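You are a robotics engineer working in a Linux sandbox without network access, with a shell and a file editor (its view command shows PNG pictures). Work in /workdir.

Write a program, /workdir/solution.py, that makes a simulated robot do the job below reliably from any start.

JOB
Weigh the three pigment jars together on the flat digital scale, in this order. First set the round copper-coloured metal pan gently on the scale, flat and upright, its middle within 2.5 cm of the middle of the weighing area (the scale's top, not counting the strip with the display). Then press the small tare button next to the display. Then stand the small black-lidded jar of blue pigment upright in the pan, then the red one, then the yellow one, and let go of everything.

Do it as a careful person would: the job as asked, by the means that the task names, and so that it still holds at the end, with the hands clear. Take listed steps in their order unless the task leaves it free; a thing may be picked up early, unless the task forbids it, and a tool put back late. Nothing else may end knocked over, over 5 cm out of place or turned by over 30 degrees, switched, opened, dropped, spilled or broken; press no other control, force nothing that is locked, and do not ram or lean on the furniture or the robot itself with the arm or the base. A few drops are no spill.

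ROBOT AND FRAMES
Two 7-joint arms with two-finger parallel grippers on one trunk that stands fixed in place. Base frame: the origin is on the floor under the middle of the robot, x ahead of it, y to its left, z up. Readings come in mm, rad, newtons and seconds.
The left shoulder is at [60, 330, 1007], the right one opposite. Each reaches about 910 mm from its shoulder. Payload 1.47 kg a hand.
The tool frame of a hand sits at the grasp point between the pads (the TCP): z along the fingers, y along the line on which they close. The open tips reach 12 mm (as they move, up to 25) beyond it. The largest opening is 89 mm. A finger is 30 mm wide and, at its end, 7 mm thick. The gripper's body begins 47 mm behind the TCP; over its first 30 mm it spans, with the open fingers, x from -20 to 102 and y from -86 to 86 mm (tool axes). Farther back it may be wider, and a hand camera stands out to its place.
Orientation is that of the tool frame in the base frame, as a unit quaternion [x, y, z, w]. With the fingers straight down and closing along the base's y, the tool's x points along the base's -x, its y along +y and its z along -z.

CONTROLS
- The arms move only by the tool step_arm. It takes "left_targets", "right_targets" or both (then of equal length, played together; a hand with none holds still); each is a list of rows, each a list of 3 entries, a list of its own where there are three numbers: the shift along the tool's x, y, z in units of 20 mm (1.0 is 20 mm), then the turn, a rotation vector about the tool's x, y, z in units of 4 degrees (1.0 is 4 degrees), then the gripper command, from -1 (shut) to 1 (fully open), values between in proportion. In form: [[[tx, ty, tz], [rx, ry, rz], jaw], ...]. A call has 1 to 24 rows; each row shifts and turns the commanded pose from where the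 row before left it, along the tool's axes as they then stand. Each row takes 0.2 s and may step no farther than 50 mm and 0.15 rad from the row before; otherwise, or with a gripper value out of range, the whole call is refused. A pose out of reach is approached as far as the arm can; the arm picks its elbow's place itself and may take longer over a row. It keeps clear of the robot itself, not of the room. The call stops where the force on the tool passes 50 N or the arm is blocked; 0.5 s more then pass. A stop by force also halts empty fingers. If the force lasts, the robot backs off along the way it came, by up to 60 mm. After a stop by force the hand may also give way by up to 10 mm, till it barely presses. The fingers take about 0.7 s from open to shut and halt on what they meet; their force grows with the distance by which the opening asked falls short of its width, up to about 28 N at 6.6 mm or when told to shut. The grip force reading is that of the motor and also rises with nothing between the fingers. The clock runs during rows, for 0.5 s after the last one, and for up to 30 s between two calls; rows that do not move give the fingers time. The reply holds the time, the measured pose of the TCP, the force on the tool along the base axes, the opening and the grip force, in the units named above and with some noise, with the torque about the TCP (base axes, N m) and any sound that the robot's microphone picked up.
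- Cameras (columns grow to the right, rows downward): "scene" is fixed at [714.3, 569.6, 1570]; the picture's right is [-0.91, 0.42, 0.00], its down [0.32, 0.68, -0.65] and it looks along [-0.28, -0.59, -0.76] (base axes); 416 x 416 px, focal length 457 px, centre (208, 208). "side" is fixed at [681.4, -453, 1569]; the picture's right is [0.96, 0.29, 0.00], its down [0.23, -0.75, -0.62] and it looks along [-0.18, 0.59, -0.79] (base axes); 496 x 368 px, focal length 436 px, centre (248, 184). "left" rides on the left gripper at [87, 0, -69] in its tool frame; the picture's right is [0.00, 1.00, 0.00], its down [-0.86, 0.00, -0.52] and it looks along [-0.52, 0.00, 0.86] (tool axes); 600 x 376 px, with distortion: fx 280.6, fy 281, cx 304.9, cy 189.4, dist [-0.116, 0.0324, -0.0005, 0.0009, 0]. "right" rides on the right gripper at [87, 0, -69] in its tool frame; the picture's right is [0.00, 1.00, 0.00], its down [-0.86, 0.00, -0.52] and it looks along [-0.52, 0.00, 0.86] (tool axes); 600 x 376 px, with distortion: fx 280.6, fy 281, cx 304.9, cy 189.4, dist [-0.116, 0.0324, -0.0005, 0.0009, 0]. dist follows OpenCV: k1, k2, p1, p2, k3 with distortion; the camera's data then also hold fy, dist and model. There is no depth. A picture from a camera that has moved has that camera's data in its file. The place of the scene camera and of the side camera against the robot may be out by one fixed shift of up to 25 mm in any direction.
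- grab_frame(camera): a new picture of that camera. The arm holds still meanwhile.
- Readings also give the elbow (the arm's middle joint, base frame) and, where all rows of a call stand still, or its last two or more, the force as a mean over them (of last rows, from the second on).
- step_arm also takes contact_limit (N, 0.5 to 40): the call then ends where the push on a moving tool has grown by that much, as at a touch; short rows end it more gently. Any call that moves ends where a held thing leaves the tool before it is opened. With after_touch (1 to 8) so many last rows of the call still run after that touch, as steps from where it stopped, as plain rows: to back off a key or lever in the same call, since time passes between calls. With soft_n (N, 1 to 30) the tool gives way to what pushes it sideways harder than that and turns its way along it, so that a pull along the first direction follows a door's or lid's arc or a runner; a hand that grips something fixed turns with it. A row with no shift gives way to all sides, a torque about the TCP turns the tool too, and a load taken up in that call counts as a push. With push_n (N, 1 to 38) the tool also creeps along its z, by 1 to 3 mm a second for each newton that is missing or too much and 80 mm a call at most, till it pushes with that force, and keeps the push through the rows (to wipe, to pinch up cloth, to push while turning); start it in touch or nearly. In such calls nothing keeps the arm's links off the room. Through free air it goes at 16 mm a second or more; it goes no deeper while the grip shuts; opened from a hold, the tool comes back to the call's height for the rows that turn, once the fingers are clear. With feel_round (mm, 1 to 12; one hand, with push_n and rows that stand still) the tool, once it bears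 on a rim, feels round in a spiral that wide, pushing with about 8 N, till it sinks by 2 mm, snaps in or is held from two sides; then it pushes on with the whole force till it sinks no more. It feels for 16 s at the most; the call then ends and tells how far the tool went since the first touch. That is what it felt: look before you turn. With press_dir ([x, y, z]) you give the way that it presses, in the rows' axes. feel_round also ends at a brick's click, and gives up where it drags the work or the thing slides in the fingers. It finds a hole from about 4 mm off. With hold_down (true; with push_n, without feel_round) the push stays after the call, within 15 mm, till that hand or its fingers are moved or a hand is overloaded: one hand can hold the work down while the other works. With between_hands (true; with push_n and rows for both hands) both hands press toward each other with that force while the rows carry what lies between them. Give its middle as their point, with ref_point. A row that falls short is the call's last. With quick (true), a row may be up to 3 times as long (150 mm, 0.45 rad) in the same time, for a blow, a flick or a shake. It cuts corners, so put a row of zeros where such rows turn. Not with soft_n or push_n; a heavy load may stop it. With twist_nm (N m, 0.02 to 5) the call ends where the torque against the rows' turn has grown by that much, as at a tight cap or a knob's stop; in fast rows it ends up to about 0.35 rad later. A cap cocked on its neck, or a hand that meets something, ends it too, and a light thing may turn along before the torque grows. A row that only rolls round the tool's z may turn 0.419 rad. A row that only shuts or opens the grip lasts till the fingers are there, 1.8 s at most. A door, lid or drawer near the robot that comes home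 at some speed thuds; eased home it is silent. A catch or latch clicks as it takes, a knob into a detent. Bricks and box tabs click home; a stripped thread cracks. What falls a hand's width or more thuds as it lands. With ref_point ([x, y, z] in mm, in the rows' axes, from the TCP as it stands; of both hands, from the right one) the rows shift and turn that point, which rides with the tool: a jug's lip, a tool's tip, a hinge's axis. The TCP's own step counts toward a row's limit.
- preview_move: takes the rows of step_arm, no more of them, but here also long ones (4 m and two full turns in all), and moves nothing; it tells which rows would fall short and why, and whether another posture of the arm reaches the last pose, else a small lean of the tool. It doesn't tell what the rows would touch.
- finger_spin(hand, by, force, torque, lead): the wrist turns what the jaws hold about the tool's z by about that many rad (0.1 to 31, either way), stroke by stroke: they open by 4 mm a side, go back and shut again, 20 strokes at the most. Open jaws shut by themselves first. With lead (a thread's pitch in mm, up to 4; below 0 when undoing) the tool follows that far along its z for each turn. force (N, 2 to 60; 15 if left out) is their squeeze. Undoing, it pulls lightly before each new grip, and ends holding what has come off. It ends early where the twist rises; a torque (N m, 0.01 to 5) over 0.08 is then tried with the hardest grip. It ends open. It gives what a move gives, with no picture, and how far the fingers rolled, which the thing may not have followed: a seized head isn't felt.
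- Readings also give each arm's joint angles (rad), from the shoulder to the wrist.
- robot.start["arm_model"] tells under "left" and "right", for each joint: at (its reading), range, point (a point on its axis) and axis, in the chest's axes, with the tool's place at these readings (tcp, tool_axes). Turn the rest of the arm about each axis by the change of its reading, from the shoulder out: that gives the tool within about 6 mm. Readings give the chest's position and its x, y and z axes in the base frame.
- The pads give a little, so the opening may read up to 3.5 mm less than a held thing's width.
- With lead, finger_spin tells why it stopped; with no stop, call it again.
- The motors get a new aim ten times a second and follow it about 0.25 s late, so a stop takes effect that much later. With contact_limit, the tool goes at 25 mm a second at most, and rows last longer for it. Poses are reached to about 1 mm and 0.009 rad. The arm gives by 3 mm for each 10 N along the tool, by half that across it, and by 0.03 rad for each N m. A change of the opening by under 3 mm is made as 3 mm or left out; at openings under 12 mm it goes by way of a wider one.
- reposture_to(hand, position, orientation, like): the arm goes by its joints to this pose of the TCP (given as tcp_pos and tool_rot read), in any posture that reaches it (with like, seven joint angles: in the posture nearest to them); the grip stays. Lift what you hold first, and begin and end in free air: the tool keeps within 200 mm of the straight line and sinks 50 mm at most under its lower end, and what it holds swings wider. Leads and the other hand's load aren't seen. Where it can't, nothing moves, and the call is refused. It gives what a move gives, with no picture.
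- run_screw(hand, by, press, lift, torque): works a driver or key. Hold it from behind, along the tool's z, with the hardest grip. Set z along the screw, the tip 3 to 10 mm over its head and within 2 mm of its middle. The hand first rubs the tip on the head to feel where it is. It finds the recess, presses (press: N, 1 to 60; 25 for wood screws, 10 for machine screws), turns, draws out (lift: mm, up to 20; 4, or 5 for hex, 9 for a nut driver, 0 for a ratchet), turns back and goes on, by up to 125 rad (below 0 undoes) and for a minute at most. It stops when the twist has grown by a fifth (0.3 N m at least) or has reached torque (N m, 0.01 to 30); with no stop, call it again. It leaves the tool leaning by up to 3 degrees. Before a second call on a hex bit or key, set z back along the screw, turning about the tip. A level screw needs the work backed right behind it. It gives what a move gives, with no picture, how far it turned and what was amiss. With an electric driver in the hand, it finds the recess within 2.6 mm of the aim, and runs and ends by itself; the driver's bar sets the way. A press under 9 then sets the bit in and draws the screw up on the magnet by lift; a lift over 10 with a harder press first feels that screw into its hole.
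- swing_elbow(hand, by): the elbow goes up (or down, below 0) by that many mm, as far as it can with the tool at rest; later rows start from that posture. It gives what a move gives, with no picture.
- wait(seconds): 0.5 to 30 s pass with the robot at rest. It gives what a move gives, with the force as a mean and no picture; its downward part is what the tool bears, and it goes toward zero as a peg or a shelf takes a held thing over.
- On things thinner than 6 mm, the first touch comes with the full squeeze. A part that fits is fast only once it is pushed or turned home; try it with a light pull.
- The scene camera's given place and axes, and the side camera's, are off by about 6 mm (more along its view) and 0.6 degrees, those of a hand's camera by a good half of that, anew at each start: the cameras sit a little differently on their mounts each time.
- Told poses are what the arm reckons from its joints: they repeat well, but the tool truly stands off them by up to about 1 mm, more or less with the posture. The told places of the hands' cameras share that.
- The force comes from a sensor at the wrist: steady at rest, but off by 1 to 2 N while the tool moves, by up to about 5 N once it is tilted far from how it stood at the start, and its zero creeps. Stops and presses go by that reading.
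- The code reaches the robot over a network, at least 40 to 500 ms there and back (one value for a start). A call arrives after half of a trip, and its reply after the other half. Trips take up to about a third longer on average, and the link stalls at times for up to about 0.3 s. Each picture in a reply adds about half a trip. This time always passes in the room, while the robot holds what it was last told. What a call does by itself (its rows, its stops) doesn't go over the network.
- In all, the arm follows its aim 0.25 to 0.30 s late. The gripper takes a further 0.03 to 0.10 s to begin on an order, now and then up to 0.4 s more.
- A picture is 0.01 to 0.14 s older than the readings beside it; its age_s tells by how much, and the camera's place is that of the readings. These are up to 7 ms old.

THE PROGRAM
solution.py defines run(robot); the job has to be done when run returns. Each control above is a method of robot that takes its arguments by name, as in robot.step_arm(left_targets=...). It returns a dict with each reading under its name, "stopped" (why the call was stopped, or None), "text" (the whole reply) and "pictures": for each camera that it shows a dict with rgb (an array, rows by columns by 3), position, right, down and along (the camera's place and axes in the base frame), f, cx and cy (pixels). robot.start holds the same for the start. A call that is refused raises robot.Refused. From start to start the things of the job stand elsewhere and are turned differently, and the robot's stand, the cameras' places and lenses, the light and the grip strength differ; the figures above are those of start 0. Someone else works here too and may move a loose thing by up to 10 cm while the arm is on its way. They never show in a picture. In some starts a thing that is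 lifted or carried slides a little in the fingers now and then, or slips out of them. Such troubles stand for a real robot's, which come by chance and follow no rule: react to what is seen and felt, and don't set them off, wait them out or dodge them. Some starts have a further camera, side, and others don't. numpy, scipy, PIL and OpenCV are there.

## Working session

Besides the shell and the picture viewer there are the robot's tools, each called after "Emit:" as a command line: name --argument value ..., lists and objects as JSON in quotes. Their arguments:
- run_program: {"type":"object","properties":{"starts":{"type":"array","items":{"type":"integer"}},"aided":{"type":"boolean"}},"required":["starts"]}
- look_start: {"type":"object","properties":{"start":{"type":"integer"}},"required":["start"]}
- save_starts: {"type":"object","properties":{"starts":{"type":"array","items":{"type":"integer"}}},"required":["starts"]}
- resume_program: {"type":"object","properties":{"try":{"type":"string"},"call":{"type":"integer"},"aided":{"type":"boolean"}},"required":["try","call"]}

Start 0 reads:
t: 0.0
left_tcp_pos: [414.8, 204.8, 1049.0]
left_tool_rot: [-0.001, 1.0, 0.0, 0.0]
left_contact_force: [0.0, 0.0, 0.0]
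left_torque: [0.0, 0.0, 0.0]
left_finger_gap: 88.8
left_grasp_force: 0.1
left_joint angles: [1.468, -0.613, -0.86, 2.131, -0.456, 1.454, -2.375]
left_elbow: [85.1, 473.9, 1266.0]
right_tcp_pos: [441.5, -138.7, 1026.5]
right_tool_rot: [-0.001, 1.0, 0.0, 0.0]
right_contact_force: [0.0, 0.0, 0.0]
right_torque: [0.0, 0.0, 0.0]
right_finger_gap: 88.8
right_grasp_force: 0.0
right_joint angles: [1.471, -0.297, -0.895, 2.051, -0.239, 1.288, -2.475]
right_elbow: [96.0, -387.9, 1297.1]
chest position: [-0.2, 0.1, 1007.0]
chest axes: [[1.0, 0.0004, 0.0], [-0.0004, 1.0, 0.0], [0.0, 0.0, 1.0]]
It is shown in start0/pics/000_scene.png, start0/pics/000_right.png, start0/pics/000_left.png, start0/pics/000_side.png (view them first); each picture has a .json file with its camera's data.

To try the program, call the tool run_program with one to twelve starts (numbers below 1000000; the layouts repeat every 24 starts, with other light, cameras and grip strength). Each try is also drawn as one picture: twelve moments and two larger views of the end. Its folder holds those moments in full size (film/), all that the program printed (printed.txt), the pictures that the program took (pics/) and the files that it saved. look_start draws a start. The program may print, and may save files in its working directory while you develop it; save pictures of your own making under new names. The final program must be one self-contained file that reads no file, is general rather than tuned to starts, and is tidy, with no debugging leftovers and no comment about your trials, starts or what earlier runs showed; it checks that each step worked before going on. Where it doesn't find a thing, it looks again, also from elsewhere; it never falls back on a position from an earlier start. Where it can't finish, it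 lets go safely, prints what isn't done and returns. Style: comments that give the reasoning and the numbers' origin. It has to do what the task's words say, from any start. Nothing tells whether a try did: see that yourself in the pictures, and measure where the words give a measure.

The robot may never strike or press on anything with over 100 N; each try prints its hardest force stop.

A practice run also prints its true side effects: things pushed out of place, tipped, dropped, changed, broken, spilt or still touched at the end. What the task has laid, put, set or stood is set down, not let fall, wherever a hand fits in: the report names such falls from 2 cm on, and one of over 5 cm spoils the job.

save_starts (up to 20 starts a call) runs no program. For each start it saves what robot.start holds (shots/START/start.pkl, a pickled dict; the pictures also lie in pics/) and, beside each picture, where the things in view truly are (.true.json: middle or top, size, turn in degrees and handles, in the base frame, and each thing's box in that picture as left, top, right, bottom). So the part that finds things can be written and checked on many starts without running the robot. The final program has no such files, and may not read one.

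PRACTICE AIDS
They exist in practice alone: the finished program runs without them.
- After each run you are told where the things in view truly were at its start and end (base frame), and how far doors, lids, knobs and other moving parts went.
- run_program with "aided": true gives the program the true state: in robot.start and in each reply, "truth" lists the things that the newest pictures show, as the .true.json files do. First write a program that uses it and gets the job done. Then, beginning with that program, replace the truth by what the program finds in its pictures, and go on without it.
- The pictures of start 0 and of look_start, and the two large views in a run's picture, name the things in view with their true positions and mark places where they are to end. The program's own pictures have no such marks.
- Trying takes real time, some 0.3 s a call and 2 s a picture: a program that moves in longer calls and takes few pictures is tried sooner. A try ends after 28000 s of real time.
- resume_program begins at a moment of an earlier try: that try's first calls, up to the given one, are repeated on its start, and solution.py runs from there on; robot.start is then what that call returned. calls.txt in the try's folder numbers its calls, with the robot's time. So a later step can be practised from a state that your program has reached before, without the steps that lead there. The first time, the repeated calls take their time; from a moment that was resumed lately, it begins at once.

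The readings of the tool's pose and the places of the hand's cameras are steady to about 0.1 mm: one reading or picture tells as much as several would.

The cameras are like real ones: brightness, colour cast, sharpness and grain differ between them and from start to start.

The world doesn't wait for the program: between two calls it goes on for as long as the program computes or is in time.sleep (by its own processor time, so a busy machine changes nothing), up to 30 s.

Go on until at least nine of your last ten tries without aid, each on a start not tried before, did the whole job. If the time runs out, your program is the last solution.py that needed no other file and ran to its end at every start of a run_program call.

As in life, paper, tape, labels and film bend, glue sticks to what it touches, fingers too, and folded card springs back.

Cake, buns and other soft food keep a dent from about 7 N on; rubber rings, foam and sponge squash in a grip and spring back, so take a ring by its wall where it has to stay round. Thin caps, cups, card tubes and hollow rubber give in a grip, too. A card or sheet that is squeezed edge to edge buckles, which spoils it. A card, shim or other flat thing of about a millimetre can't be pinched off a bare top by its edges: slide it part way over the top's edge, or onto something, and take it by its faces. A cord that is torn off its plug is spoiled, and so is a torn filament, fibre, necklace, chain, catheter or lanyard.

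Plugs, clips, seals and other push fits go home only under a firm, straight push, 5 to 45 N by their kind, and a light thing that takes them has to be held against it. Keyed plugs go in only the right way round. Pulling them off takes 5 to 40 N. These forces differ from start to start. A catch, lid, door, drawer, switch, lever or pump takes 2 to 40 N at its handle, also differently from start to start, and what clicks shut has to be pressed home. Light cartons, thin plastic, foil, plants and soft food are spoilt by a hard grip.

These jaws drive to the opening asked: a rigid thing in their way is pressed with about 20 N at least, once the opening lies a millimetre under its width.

```bash
cd /workdir; ls -laR . | head -50; cat start0/pics/*.json; nproc; python3 -c "import cv2,scipy,numpy;print(cv2.__version__,scipy.__version__,numpy.__version__)"
```

```text
.:
total 16
drwxr-xr-x  4 agent agent 4096 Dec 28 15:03 .
drwxr-xr-x 22 root  root  4096 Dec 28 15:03 ..
drwxr-xr-x  2 agent agent 4096 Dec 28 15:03 pics
drwxr-xr-x  3 agent agent 4096 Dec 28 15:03 start0

./pics:
total 8
drwxr-xr-x 2 agent agent 4096 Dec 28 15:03 .
drwxr-xr-x 4 agent agent 4096 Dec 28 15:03 ..

./start0:
total 12
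drwxr-xr-x 3 agent agent 4096 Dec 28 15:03 .
drwxr-xr-x 4 agent agent 4096 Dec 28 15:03 ..
drwxr-xr-x 2 agent agent 4096 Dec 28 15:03 pics

./start0/pics:
total 1212
drwxr-xr-x 2 agent agent   4096 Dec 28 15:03 .
drwxr-xr-x 3 agent agent   4096 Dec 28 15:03 ..
-rw-r--r-- 1 agent agent    268 Jan  1  1970 000_left.json
-rw-r--r-- 1 agent agent 353714 Jan  1  1970 000_left.png
-rw-r--r-- 1 agent agent    273 Jan  1  1970 000_right.json
-rw-r--r-- 1 agent agent 336333 Jan  1  1970 000_right.png
-rw-r--r-- 1 agent agent    195 Jan  1  1970 000_scene.json
-rw-r--r-- 1 agent agent 256262 Jan  1  1970 000_scene.png
-rw-r--r-- 1 agent agent    195 Jan  1  1970 000_side.json
-rw-r--r-- 1 agent agent 261951 Jan  1  1970 000_side.png
{"position": [327.9, 204.2, 1118.5], "right": [-0.0022, 1.0, 0.0], "down": [0.8551, 0.0019, 0.5185], "along": [0.5185, 0.0011, -0.8551], "f": 280.6, "cx": 304.9, "cy": 189.4, "fy": 281.0, "dist": [-0.116, 0.0324, -0.0005, 0.0009, 0], "model": "radial", "age_s": 0.092}{"position": [355.4, -138.4, 1094.4], "right": [-0.0025, 1.0, -0.0002], "down": [0.8556, 0.0022, 0.5177], "along": [0.5177, 0.0012, -0.8556], "f": 280.6, "cx": 304.9, "cy": 189.4, "fy": 281.0, "dist": [-0.116, 0.0324, -0.0005, 0.0009, 0], "model": "radial", "age_s": 0.103}{"position": [714.3, 569.6, 1570.0], "right": [-0.9052, 0.425, 0.0], "down": [0.3213, 0.6843, -0.6546], "along": [-0.2782, -0.5926, -0.7559], "f": 457.0, "cx": 208.0, "cy": 208.0, "age_s": 0.118}{"position": [681.4, -453.0, 1569.0], "right": [0.9555, 0.295, 0.0], "down": [0.2319, -0.7511, -0.6181], "along": [-0.1823, 0.5906, -0.7861], "f": 436.1, "cx": 248.0, "cy": 184.0, "age_s": 0.113}2
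4.12.0 1.16.1 2.3.5
```

View /workdir/start0/pics/000_scene.png

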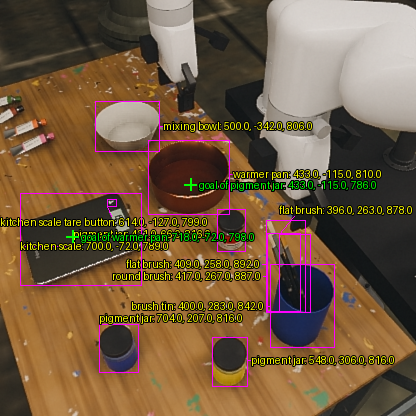

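View /workdir/start0/pics/000_right.png

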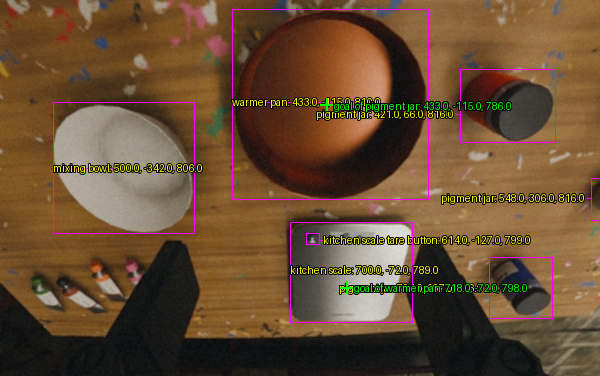

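View /workdir/start0/pics/000_left.png

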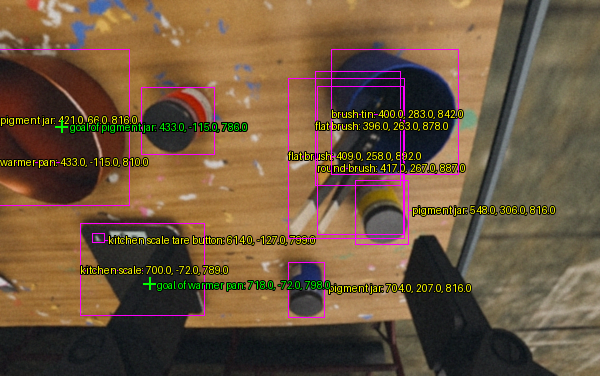

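View /workdir/start0/pics/000_side.png

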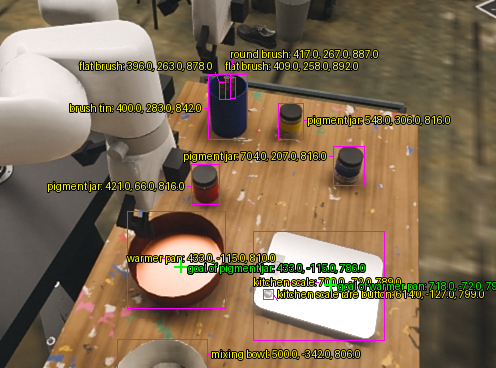

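Emit:
save_starts --starts '[0,1,2,3,4,5,6,7,8,9,10,11,12,13,14,15,16,17,18,19]'

```text
shots/0: start.pkl, pics/000_scene.true.json, pics/000_right.true.json, pics/000_left.true.json, pics/000_side.true.json
shots/1: start.pkl, pics/000_scene.true.json, pics/000_right.true.json, pics/000_left.true.json, pics/000_side.true.json
shots/2: start.pkl, pics/000_scene.true.json, pics/000_right.true.json, pics/000_left.true.json, pics/000_side.true.json
shots/3: start.pkl, pics/000_scene.true.json, pics/000_right.true.json, pics/000_left.true.json, pics/000_side.true.json
shots/4: start.pkl, pics/000_scene.true.json, pics/000_right.true.json, pics/000_left.true.json, pics/000_side.true.json
shots/5: start.pkl, pics/000_scene.true.json, pics/000_right.true.json, pics/000_left.true.json, pics/000_side.true.json
shots/6: start.pkl, pics/000_scene.true.json, pics/000_right.true.json, pics/000_left.true.json, pics/000_side.true.json
shots/7: start.pkl, pics/000_scene.true.json, pics/000_right.true.json, pics/000_left.true.json, pics/000_side.true.json
shots/8: start.pkl, pics/000_scene.true.json, pics/000_right.true.json, pics/000_left.true.json, pics/000_side.true.json
shots/9: start.pkl, pics/000_scene.true.json, pics/000_right.true.json, pics/000_left.true.json, pics/000_side.true.json
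shots/10: start.pkl, pics/000_scene.true.json, pics/000_right.true.json, pics/000_left.true.json, pics/000_side.true.json
shots/11: start.pkl, pics/000_scene.true.json, pics/000_right.true.json, pics/000_left.true.json, pics/000_side.true.json
shots/12: start.pkl, pics/000_scene.true.json, pics/000_right.true.json, pics/000_left.true.json, pics/000_side.true.json
shots/13: start.pkl, pics/000_scene.true.json, pics/000_right.true.json, pics/000_left.true.json, pics/000_side.true.json
shots/14: start.pkl, pics/000_scene.true.json, pics/000_right.true.json, pics/000_left.true.json, pics/000_side.true.json
shots/15: start.pkl, pics/000_scene.true.json, pics/000_right.true.json, pics/000_left.true.json, pics/000_side.true.json
shots/16: start.pkl, pics/000_scene.true.json, pics/000_right.true.json, pics/000_left.true.json, pics/000_side.true.json
shots/17: start.pkl, pics/000_scene.true.json, pics/000_right.true.json, pics/000_left.true.json, pics/000_side.true.json
shots/18: start.pkl, pics/000_scene.true.json, pics/000_right.true.json, pics/000_left.true.json, pics/000_side.true.json
shots/19: start.pkl, pics/000_scene.true.json, pics/000_right.true.json, pics/000_left.true.json, pics/000_side.true.json
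```

```bash
cd /workdir; ls shots shots/0 shots/0/pics; for f in shots/0/pics/*true.json; do echo $f; cat $f; echo; done
```

```text
shots:
0
1
10
11
12
13
14
15
16
17
18
19
2
3
4
5
6
7
8
9

shots/0:
pics
start.pkl

shots/0/pics:
000_left.json
000_left.png
000_left.true.json
000_right.json
000_right.png
000_right.true.json
000_scene.json
000_scene.png
000_scene.true.json
000_side.json
000_side.png
000_side.true.json
shots/0/pics/000_left.true.json
{"time_s": 0.0, "things": [{"name": "warmer pan", "centre": [433.0, -115.0, 810.0], "size": [180.0, 180.0, 60.0], "yaw": 95.0, "tilt": 0, "foot_top_z": [780.0, 840.0], "box": [-1, 49, 129, 205]}, {"name": "kitchen scale pan", "top": [718.0, -72.0, 798.0], "size": [146.0, 140.0], "yaw": -90.0}, {"name": "kitchen scale tare button", "centre": [614.0, -127.0, 799.0], "handles": [[614.0, -127.0, 800.0]], "moves": "slides", "axis": [0.0, 0.0, -1.0], "now": -0.0, "shut_open": [0.0, 2.0], "box": [92, 233, 104, 242]}, {"name": "pigment jar", "centre": [704.0, 207.0, 816.0], "size": [56.0, 56.0, 72.0], "yaw": 12.0, "tilt": 0, "foot_top_z": [780.0, 852.0], "box": [288, 262, 324, 317]}, {"name": "warmer pan", "top": [433.0, -115.0, 786.0], "size": [124.0, 124.0], "yaw": 95.0}, {"name": "pigment jar", "centre": [421.0, 66.0, 816.0], "size": [56.0, 56.0, 72.0], "yaw": 177.0, "tilt": 0, "foot_top_z": [780.0, 852.0], "box": [141, 87, 214, 154]}, {"name": "pigment jar", "centre": [548.0, 306.0, 816.0], "size": [56.0, 56.0, 72.0], "yaw": -26.0, "tilt": 0, "foot_top_z": [780.0, 852.0], "box": [355, 180, 408, 244]}, {"name": "flat brush", "centre": [409.0, 258.0, 892.0], "size": [248.0, 11.0, 11.0], "yaw": -69.0, "tilt": 60, "foot_top_z": [782.0, 1002.0], "box": [288, 78, 404, 238]}, {"name": "round brush", "centre": [417.0, 267.0, 887.0], "size":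 [231.0, 11.0, 11.0], "yaw": -68.0, "tilt": 62, "foot_top_z": [783.0, 991.0], "box": [317, 86, 403, 234]}, {"name": "flat brush", "centre": [396.0, 263.0, 878.0], "size": [212.0, 11.0, 11.0], "yaw": -71.0, "tilt": 61, "foot_top_z": [783.0, 974.0], "box": [315, 71, 400, 185]}, {"name": "brush tin", "centre": [400.0, 283.0, 842.0], "size": [90.0, 90.0, 125.0], "yaw": 90.0, "tilt": 0, "foot_top_z": [780.0, 905.0], "box": [331, 49, 458, 174]}, {"name": "mixing bowl", "centre": [500.0, -342.0, 806.0], "size": [160.0, 152.0, 51.0], "yaw": 90.0, "tilt": 0, "foot_top_z": [780.0, 831.0]}, {"name": "kitchen scale", "centre": [700.0, -72.0, 789.0], "size": [170.0, 220.0, 18.0], "yaw": -90.0, "tilt": 0, "foot_top_z": [780.0, 798.0], "box": [80, 223, 204, 315]}]}
shots/0/pics/000_right.true.json
{"time_s": 0.0, "things": [{"name": "warmer pan", "centre": [433.0, -115.0, 810.0], "size": [180.0, 180.0, 60.0], "yaw": 95.0, "tilt": 0, "foot_top_z": [780.0, 840.0], "box": [232, 9, 428, 199]}, {"name": "kitchen scale pan", "top": [718.0, -72.0, 798.0], "size": [146.0, 140.0], "yaw": -90.0}, {"name": "kitchen scale tare button", "centre": [614.0, -127.0, 799.0], "handles": [[614.0, -127.0, 800.0]], "moves": "slides", "axis": [0.0, 0.0, -1.0], "now": -0.0, "shut_open": [0.0, 2.0], "box": [306, 233, 319, 244]}, {"name": "pigment jar", "centre": [704.0, 207.0, 816.0], "size": [56.0, 56.0, 72.0], "yaw": 12.0, "tilt": 0, "foot_top_z": [780.0, 852.0], "box": [489, 257, 552, 318]}, {"name": "warmer pan", "top": [433.0, -115.0, 786.0], "size": [124.0, 124.0], "yaw": 95.0}, {"name": "pigment jar", "centre": [421.0, 66.0, 816.0], "size": [56.0, 56.0, 72.0], "yaw": 177.0, "tilt": 0, "foot_top_z": [780.0, 852.0], "box": [460, 69, 555, 142]}, {"name": "pigment jar", "centre": [548.0, 306.0, 816.0], "size":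 [56.0, 56.0, 72.0], "yaw": -26.0, "tilt": 0, "foot_top_z": [780.0, 852.0], "box": [591, 178, 614, 220]}, {"name": "flat brush", "centre": [409.0, 258.0, 892.0], "size": [248.0, 11.0, 11.0], "yaw": -69.0, "tilt": 60, "foot_top_z": [782.0, 1002.0]}, {"name": "round brush", "centre": [417.0, 267.0, 887.0], "size": [231.0, 11.0, 11.0], "yaw": -68.0, "tilt": 62, "foot_top_z": [783.0, 991.0]}, {"name": "flat brush", "centre": [396.0, 263.0, 878.0], "size": [212.0, 11.0, 11.0], "yaw": -71.0, "tilt": 61, "foot_top_z": [783.0, 974.0]}, {"name": "brush tin", "centre": [400.0, 283.0, 842.0], "size": [90.0, 90.0, 125.0], "yaw": 90.0, "tilt": 0, "foot_top_z": [780.0, 905.0]}, {"name": "mixing bowl", "centre": [500.0, -342.0, 806.0], "size": [160.0, 152.0, 51.0], "yaw": 90.0, "tilt": 0, "foot_top_z": [780.0, 831.0], "box": [53, 102, 194, 233]}, {"name": "kitchen scale", "centre": [700.0, -72.0, 789.0], "size": [170.0, 220.0, 18.0], "yaw": -90.0, "tilt": 0, "foot_top_z": [780.0, 798.0], "box": [290, 222, 412, 322]}]}
shots/0/pics/000_scene.true.json
{"time_s": 0.0, "things": [{"name": "warmer pan", "centre": [433.0, -115.0, 810.0], "size": [180.0, 180.0, 60.0], "yaw": 95.0, "tilt": 0, "foot_top_z": [780.0, 840.0], "box": [148, 140, 229, 214]}, {"name": "kitchen scale pan", "top": [718.0, -72.0, 798.0], "size": [146.0, 140.0], "yaw": -90.0}, {"name": "kitchen scale tare button", "centre": [614.0, -127.0, 799.0], "handles": [[614.0, -127.0, 800.0]], "moves": "slides", "axis": [0.0, 0.0, -1.0], "now": -0.0, "shut_open": [0.0, 2.0], "box": [107, 199, 116, 206]}, {"name": "pigment jar", "centre": [704.0, 207.0, 816.0], "size": [56.0, 56.0, 72.0], "yaw": 12.0, "tilt": 0, "foot_top_z": [780.0, 852.0], "box": [99, 324, 138, 372]}, {"name": "warmer pan", "top": [433.0, -115.0, 786.0], "size":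 [124.0, 124.0], "yaw": 95.0}, {"name": "pigment jar", "centre": [421.0, 66.0, 816.0], "size": [56.0, 56.0, 72.0], "yaw": 177.0, "tilt": 0, "foot_top_z": [780.0, 852.0], "box": [217, 209, 245, 251]}, {"name": "pigment jar", "centre": [548.0, 306.0, 816.0], "size": [56.0, 56.0, 72.0], "yaw": -26.0, "tilt": 0, "foot_top_z": [780.0, 852.0], "box": [212, 337, 247, 386]}, {"name": "flat brush", "centre": [409.0, 258.0, 892.0], "size": [248.0, 11.0, 11.0], "yaw": -69.0, "tilt": 60, "foot_top_z": [782.0, 1002.0], "box": [266, 220, 305, 312]}, {"name": "round brush", "centre": [417.0, 267.0, 887.0], "size": [231.0, 11.0, 11.0], "yaw": -68.0, "tilt": 62, "foot_top_z": [783.0, 991.0], "box": [267, 233, 300, 311]}, {"name": "flat brush", "centre": [396.0, 263.0, 878.0], "size": [212.0, 11.0, 11.0], "yaw": -71.0, "tilt": 61, "foot_top_z": [783.0, 974.0], "box": [279, 234, 310, 312]}, {"name": "brush tin", "centre": [400.0, 283.0, 842.0], "size": [90.0, 90.0, 125.0], "yaw": 90.0, "tilt": 0, "foot_top_z": [780.0, 905.0], "box": [270, 264, 334, 347]}, {"name": "mixing bowl", "centre": [500.0, -342.0, 806.0], "size": [160.0, 152.0, 51.0], "yaw": 90.0, "tilt": 0, "foot_top_z": [780.0, 831.0], "box": [95, 101, 159, 151]}, {"name": "kitchen scale", "centre": [700.0, -72.0, 789.0], "size": [170.0, 220.0, 18.0], "yaw": -90.0, "tilt": 0, "foot_top_z": [780.0, 798.0], "box": [20, 193, 141, 285]}]}
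shots/0/pics/000_side.true.json
{"time_s": 0.0, "things": [{"name": "warmer pan", "centre": [433.0, -115.0, 810.0], "size": [180.0, 180.0, 60.0], "yaw": 95.0, "tilt": 0, "foot_top_z": [780.0, 840.0], "box": [127, 211, 225, 308]}, {"name": "kitchen scale pan", "top": [718.0, -72.0, 798.0], "size": [146.0, 140.0], "yaw": -90.0}, {"name": "kitchen scale tare button", "centre": [614.0, -127.0, 799.0], "handles": [[614.0, -127.0, 800.0]], "moves": "slides", "axis": [0.0, 0.0, -1.0], "now": -0.0, "shut_open": [0.0, 2.0], "box": [263, 289, 273, 299]}, {"name": "pigment jar", "centre": [704.0, 207.0, 816.0], "size": [56.0, 56.0, 72.0], "yaw": 12.0, "tilt": 0, "foot_top_z": [780.0, 852.0], "box": [333, 146, 364, 185]}, {"name": "warmer pan", "top": [433.0, -115.0, 786.0], "size": [124.0, 124.0], "yaw": 95.0}, {"name": "pigment jar", "centre": [421.0, 66.0, 816.0], "size": [56.0, 56.0, 72.0], "yaw": 177.0, "tilt": 0, "foot_top_z": [780.0, 852.0], "box": [191, 164, 219, 204]}, {"name": "pigment jar", "centre": [548.0, 306.0, 816.0], "size": [56.0, 56.0, 72.0], "yaw": -26.0, "tilt": 0, "foot_top_z": [780.0, 852.0], "box": [278, 103, 303, 139]}, {"name": "flat brush", "centre": [409.0, 258.0, 892.0], "size": [248.0, 11.0, 11.0], "yaw": -69.0, "tilt": 60, "foot_top_z": [782.0, 1002.0], "box": [225, 77, 230, 99]}, {"name": "round brush", "centre": [417.0, 267.0, 887.0], "size": [231.0, 11.0, 11.0], "yaw": -68.0, "tilt": 62, "foot_top_z": [783.0, 991.0], "box": [230, 77, 235, 98]}, {"name": "flat brush", "centre": [396.0, 263.0, 878.0], "size": [212.0, 11.0, 11.0], "yaw": -71.0, "tilt": 61, "foot_top_z": [783.0, 974.0], "box": [219, 82, 225, 99]}, {"name": "brush tin", "centre": [400.0, 283.0, 842.0], "size": [90.0, 90.0, 125.0], "yaw": 90.0, "tilt": 0, "foot_top_z": [780.0, 905.0], "box":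 [208, 74, 247, 139]}, {"name": "mixing bowl", "centre": [500.0, -342.0, 806.0], "size": [160.0, 152.0, 51.0], "yaw": 90.0, "tilt": 0, "foot_top_z": [780.0, 831.0], "box": [117, 339, 207, 368]}, {"name": "kitchen scale", "centre": [700.0, -72.0, 789.0], "size": [170.0, 220.0, 18.0], "yaw": -90.0, "tilt": 0, "foot_top_z": [780.0, 798.0], "box": [253, 231, 384, 340]}]}
```

Emit:
save_starts --starts '[20,21,22,23,24,25,26,27,28,29,30,31,32,33,34,35,36,37,38,39]'

```text
shots/20: start.pkl, pics/000_scene.true.json, pics/000_right.true.json, pics/000_left.true.json, pics/000_side.true.json
shots/21: start.pkl, pics/000_scene.true.json, pics/000_right.true.json, pics/000_left.true.json, pics/000_side.true.json
shots/22: start.pkl, pics/000_scene.true.json, pics/000_right.true.json, pics/000_left.true.json, pics/000_side.true.json
shots/23: start.pkl, pics/000_scene.true.json, pics/000_right.true.json, pics/000_left.true.json, pics/000_side.true.json
shots/24: start.pkl, pics/000_scene.true.json, pics/000_right.true.json, pics/000_left.true.json, pics/000_side.true.json
shots/25: start.pkl, pics/000_scene.true.json, pics/000_right.true.json, pics/000_left.true.json, pics/000_side.true.json
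shots/26: start.pkl, pics/000_scene.true.json, pics/000_right.true.json, pics/000_left.true.json, pics/000_side.true.json
shots/27: start.pkl, pics/000_scene.true.json, pics/000_right.true.json, pics/000_left.true.json, pics/000_side.true.json
shots/28: start.pkl, pics/000_scene.true.json, pics/000_right.true.json, pics/000_left.true.json, pics/000_side.true.json
shots/29: start.pkl, pics/000_scene.true.json, pics/000_right.true.json, pics/000_left.true.json, pics/000_side.true.json
shots/30: start.pkl, pics/000_scene.true.json, pics/000_right.true.json, pics/000_left.true.json, pics/000_side.true.json
shots/31: start.pkl, pics/000_scene.true.json, pics/000_right.true.json, pics/000_left.true.json, pics/000_side.true.json
shots/32: start.pkl, pics/000_scene.true.json, pics/000_right.true.json, pics/000_left.true.json, pics/000_side.true.json
shots/33: start.pkl, pics/000_scene.true.json, pics/000_right.true.json, pics/000_left.true.json, pics/000_side.true.json
shots/34: start.pkl, pics/000_scene.true.json, pics/000_right.true.json, pics/000_left.true.json, pics/000_side.true.json
shots/35: start.pkl, pics/000_scene.true.json, pics/000_right.true.json, pics/000_left.true.json, pics/000_side.true.json
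shots/36: start.pkl, pics/000_scene.true.json, pics/000_right.true.json, pics/000_left.true.json, pics/000_side.true.json
shots/37: start.pkl, pics/000_scene.true.json, pics/000_right.true.json, pics/000_left.true.json, pics/000_side.true.json
shots/38: start.pkl, pics/000_scene.true.json, pics/000_right.true.json, pics/000_left.true.json, pics/000_side.true.json
shots/39: start.pkl, pics/000_scene.true.json, pics/000_right.true.json, pics/000_left.true.json, pics/000_side.true.json
```

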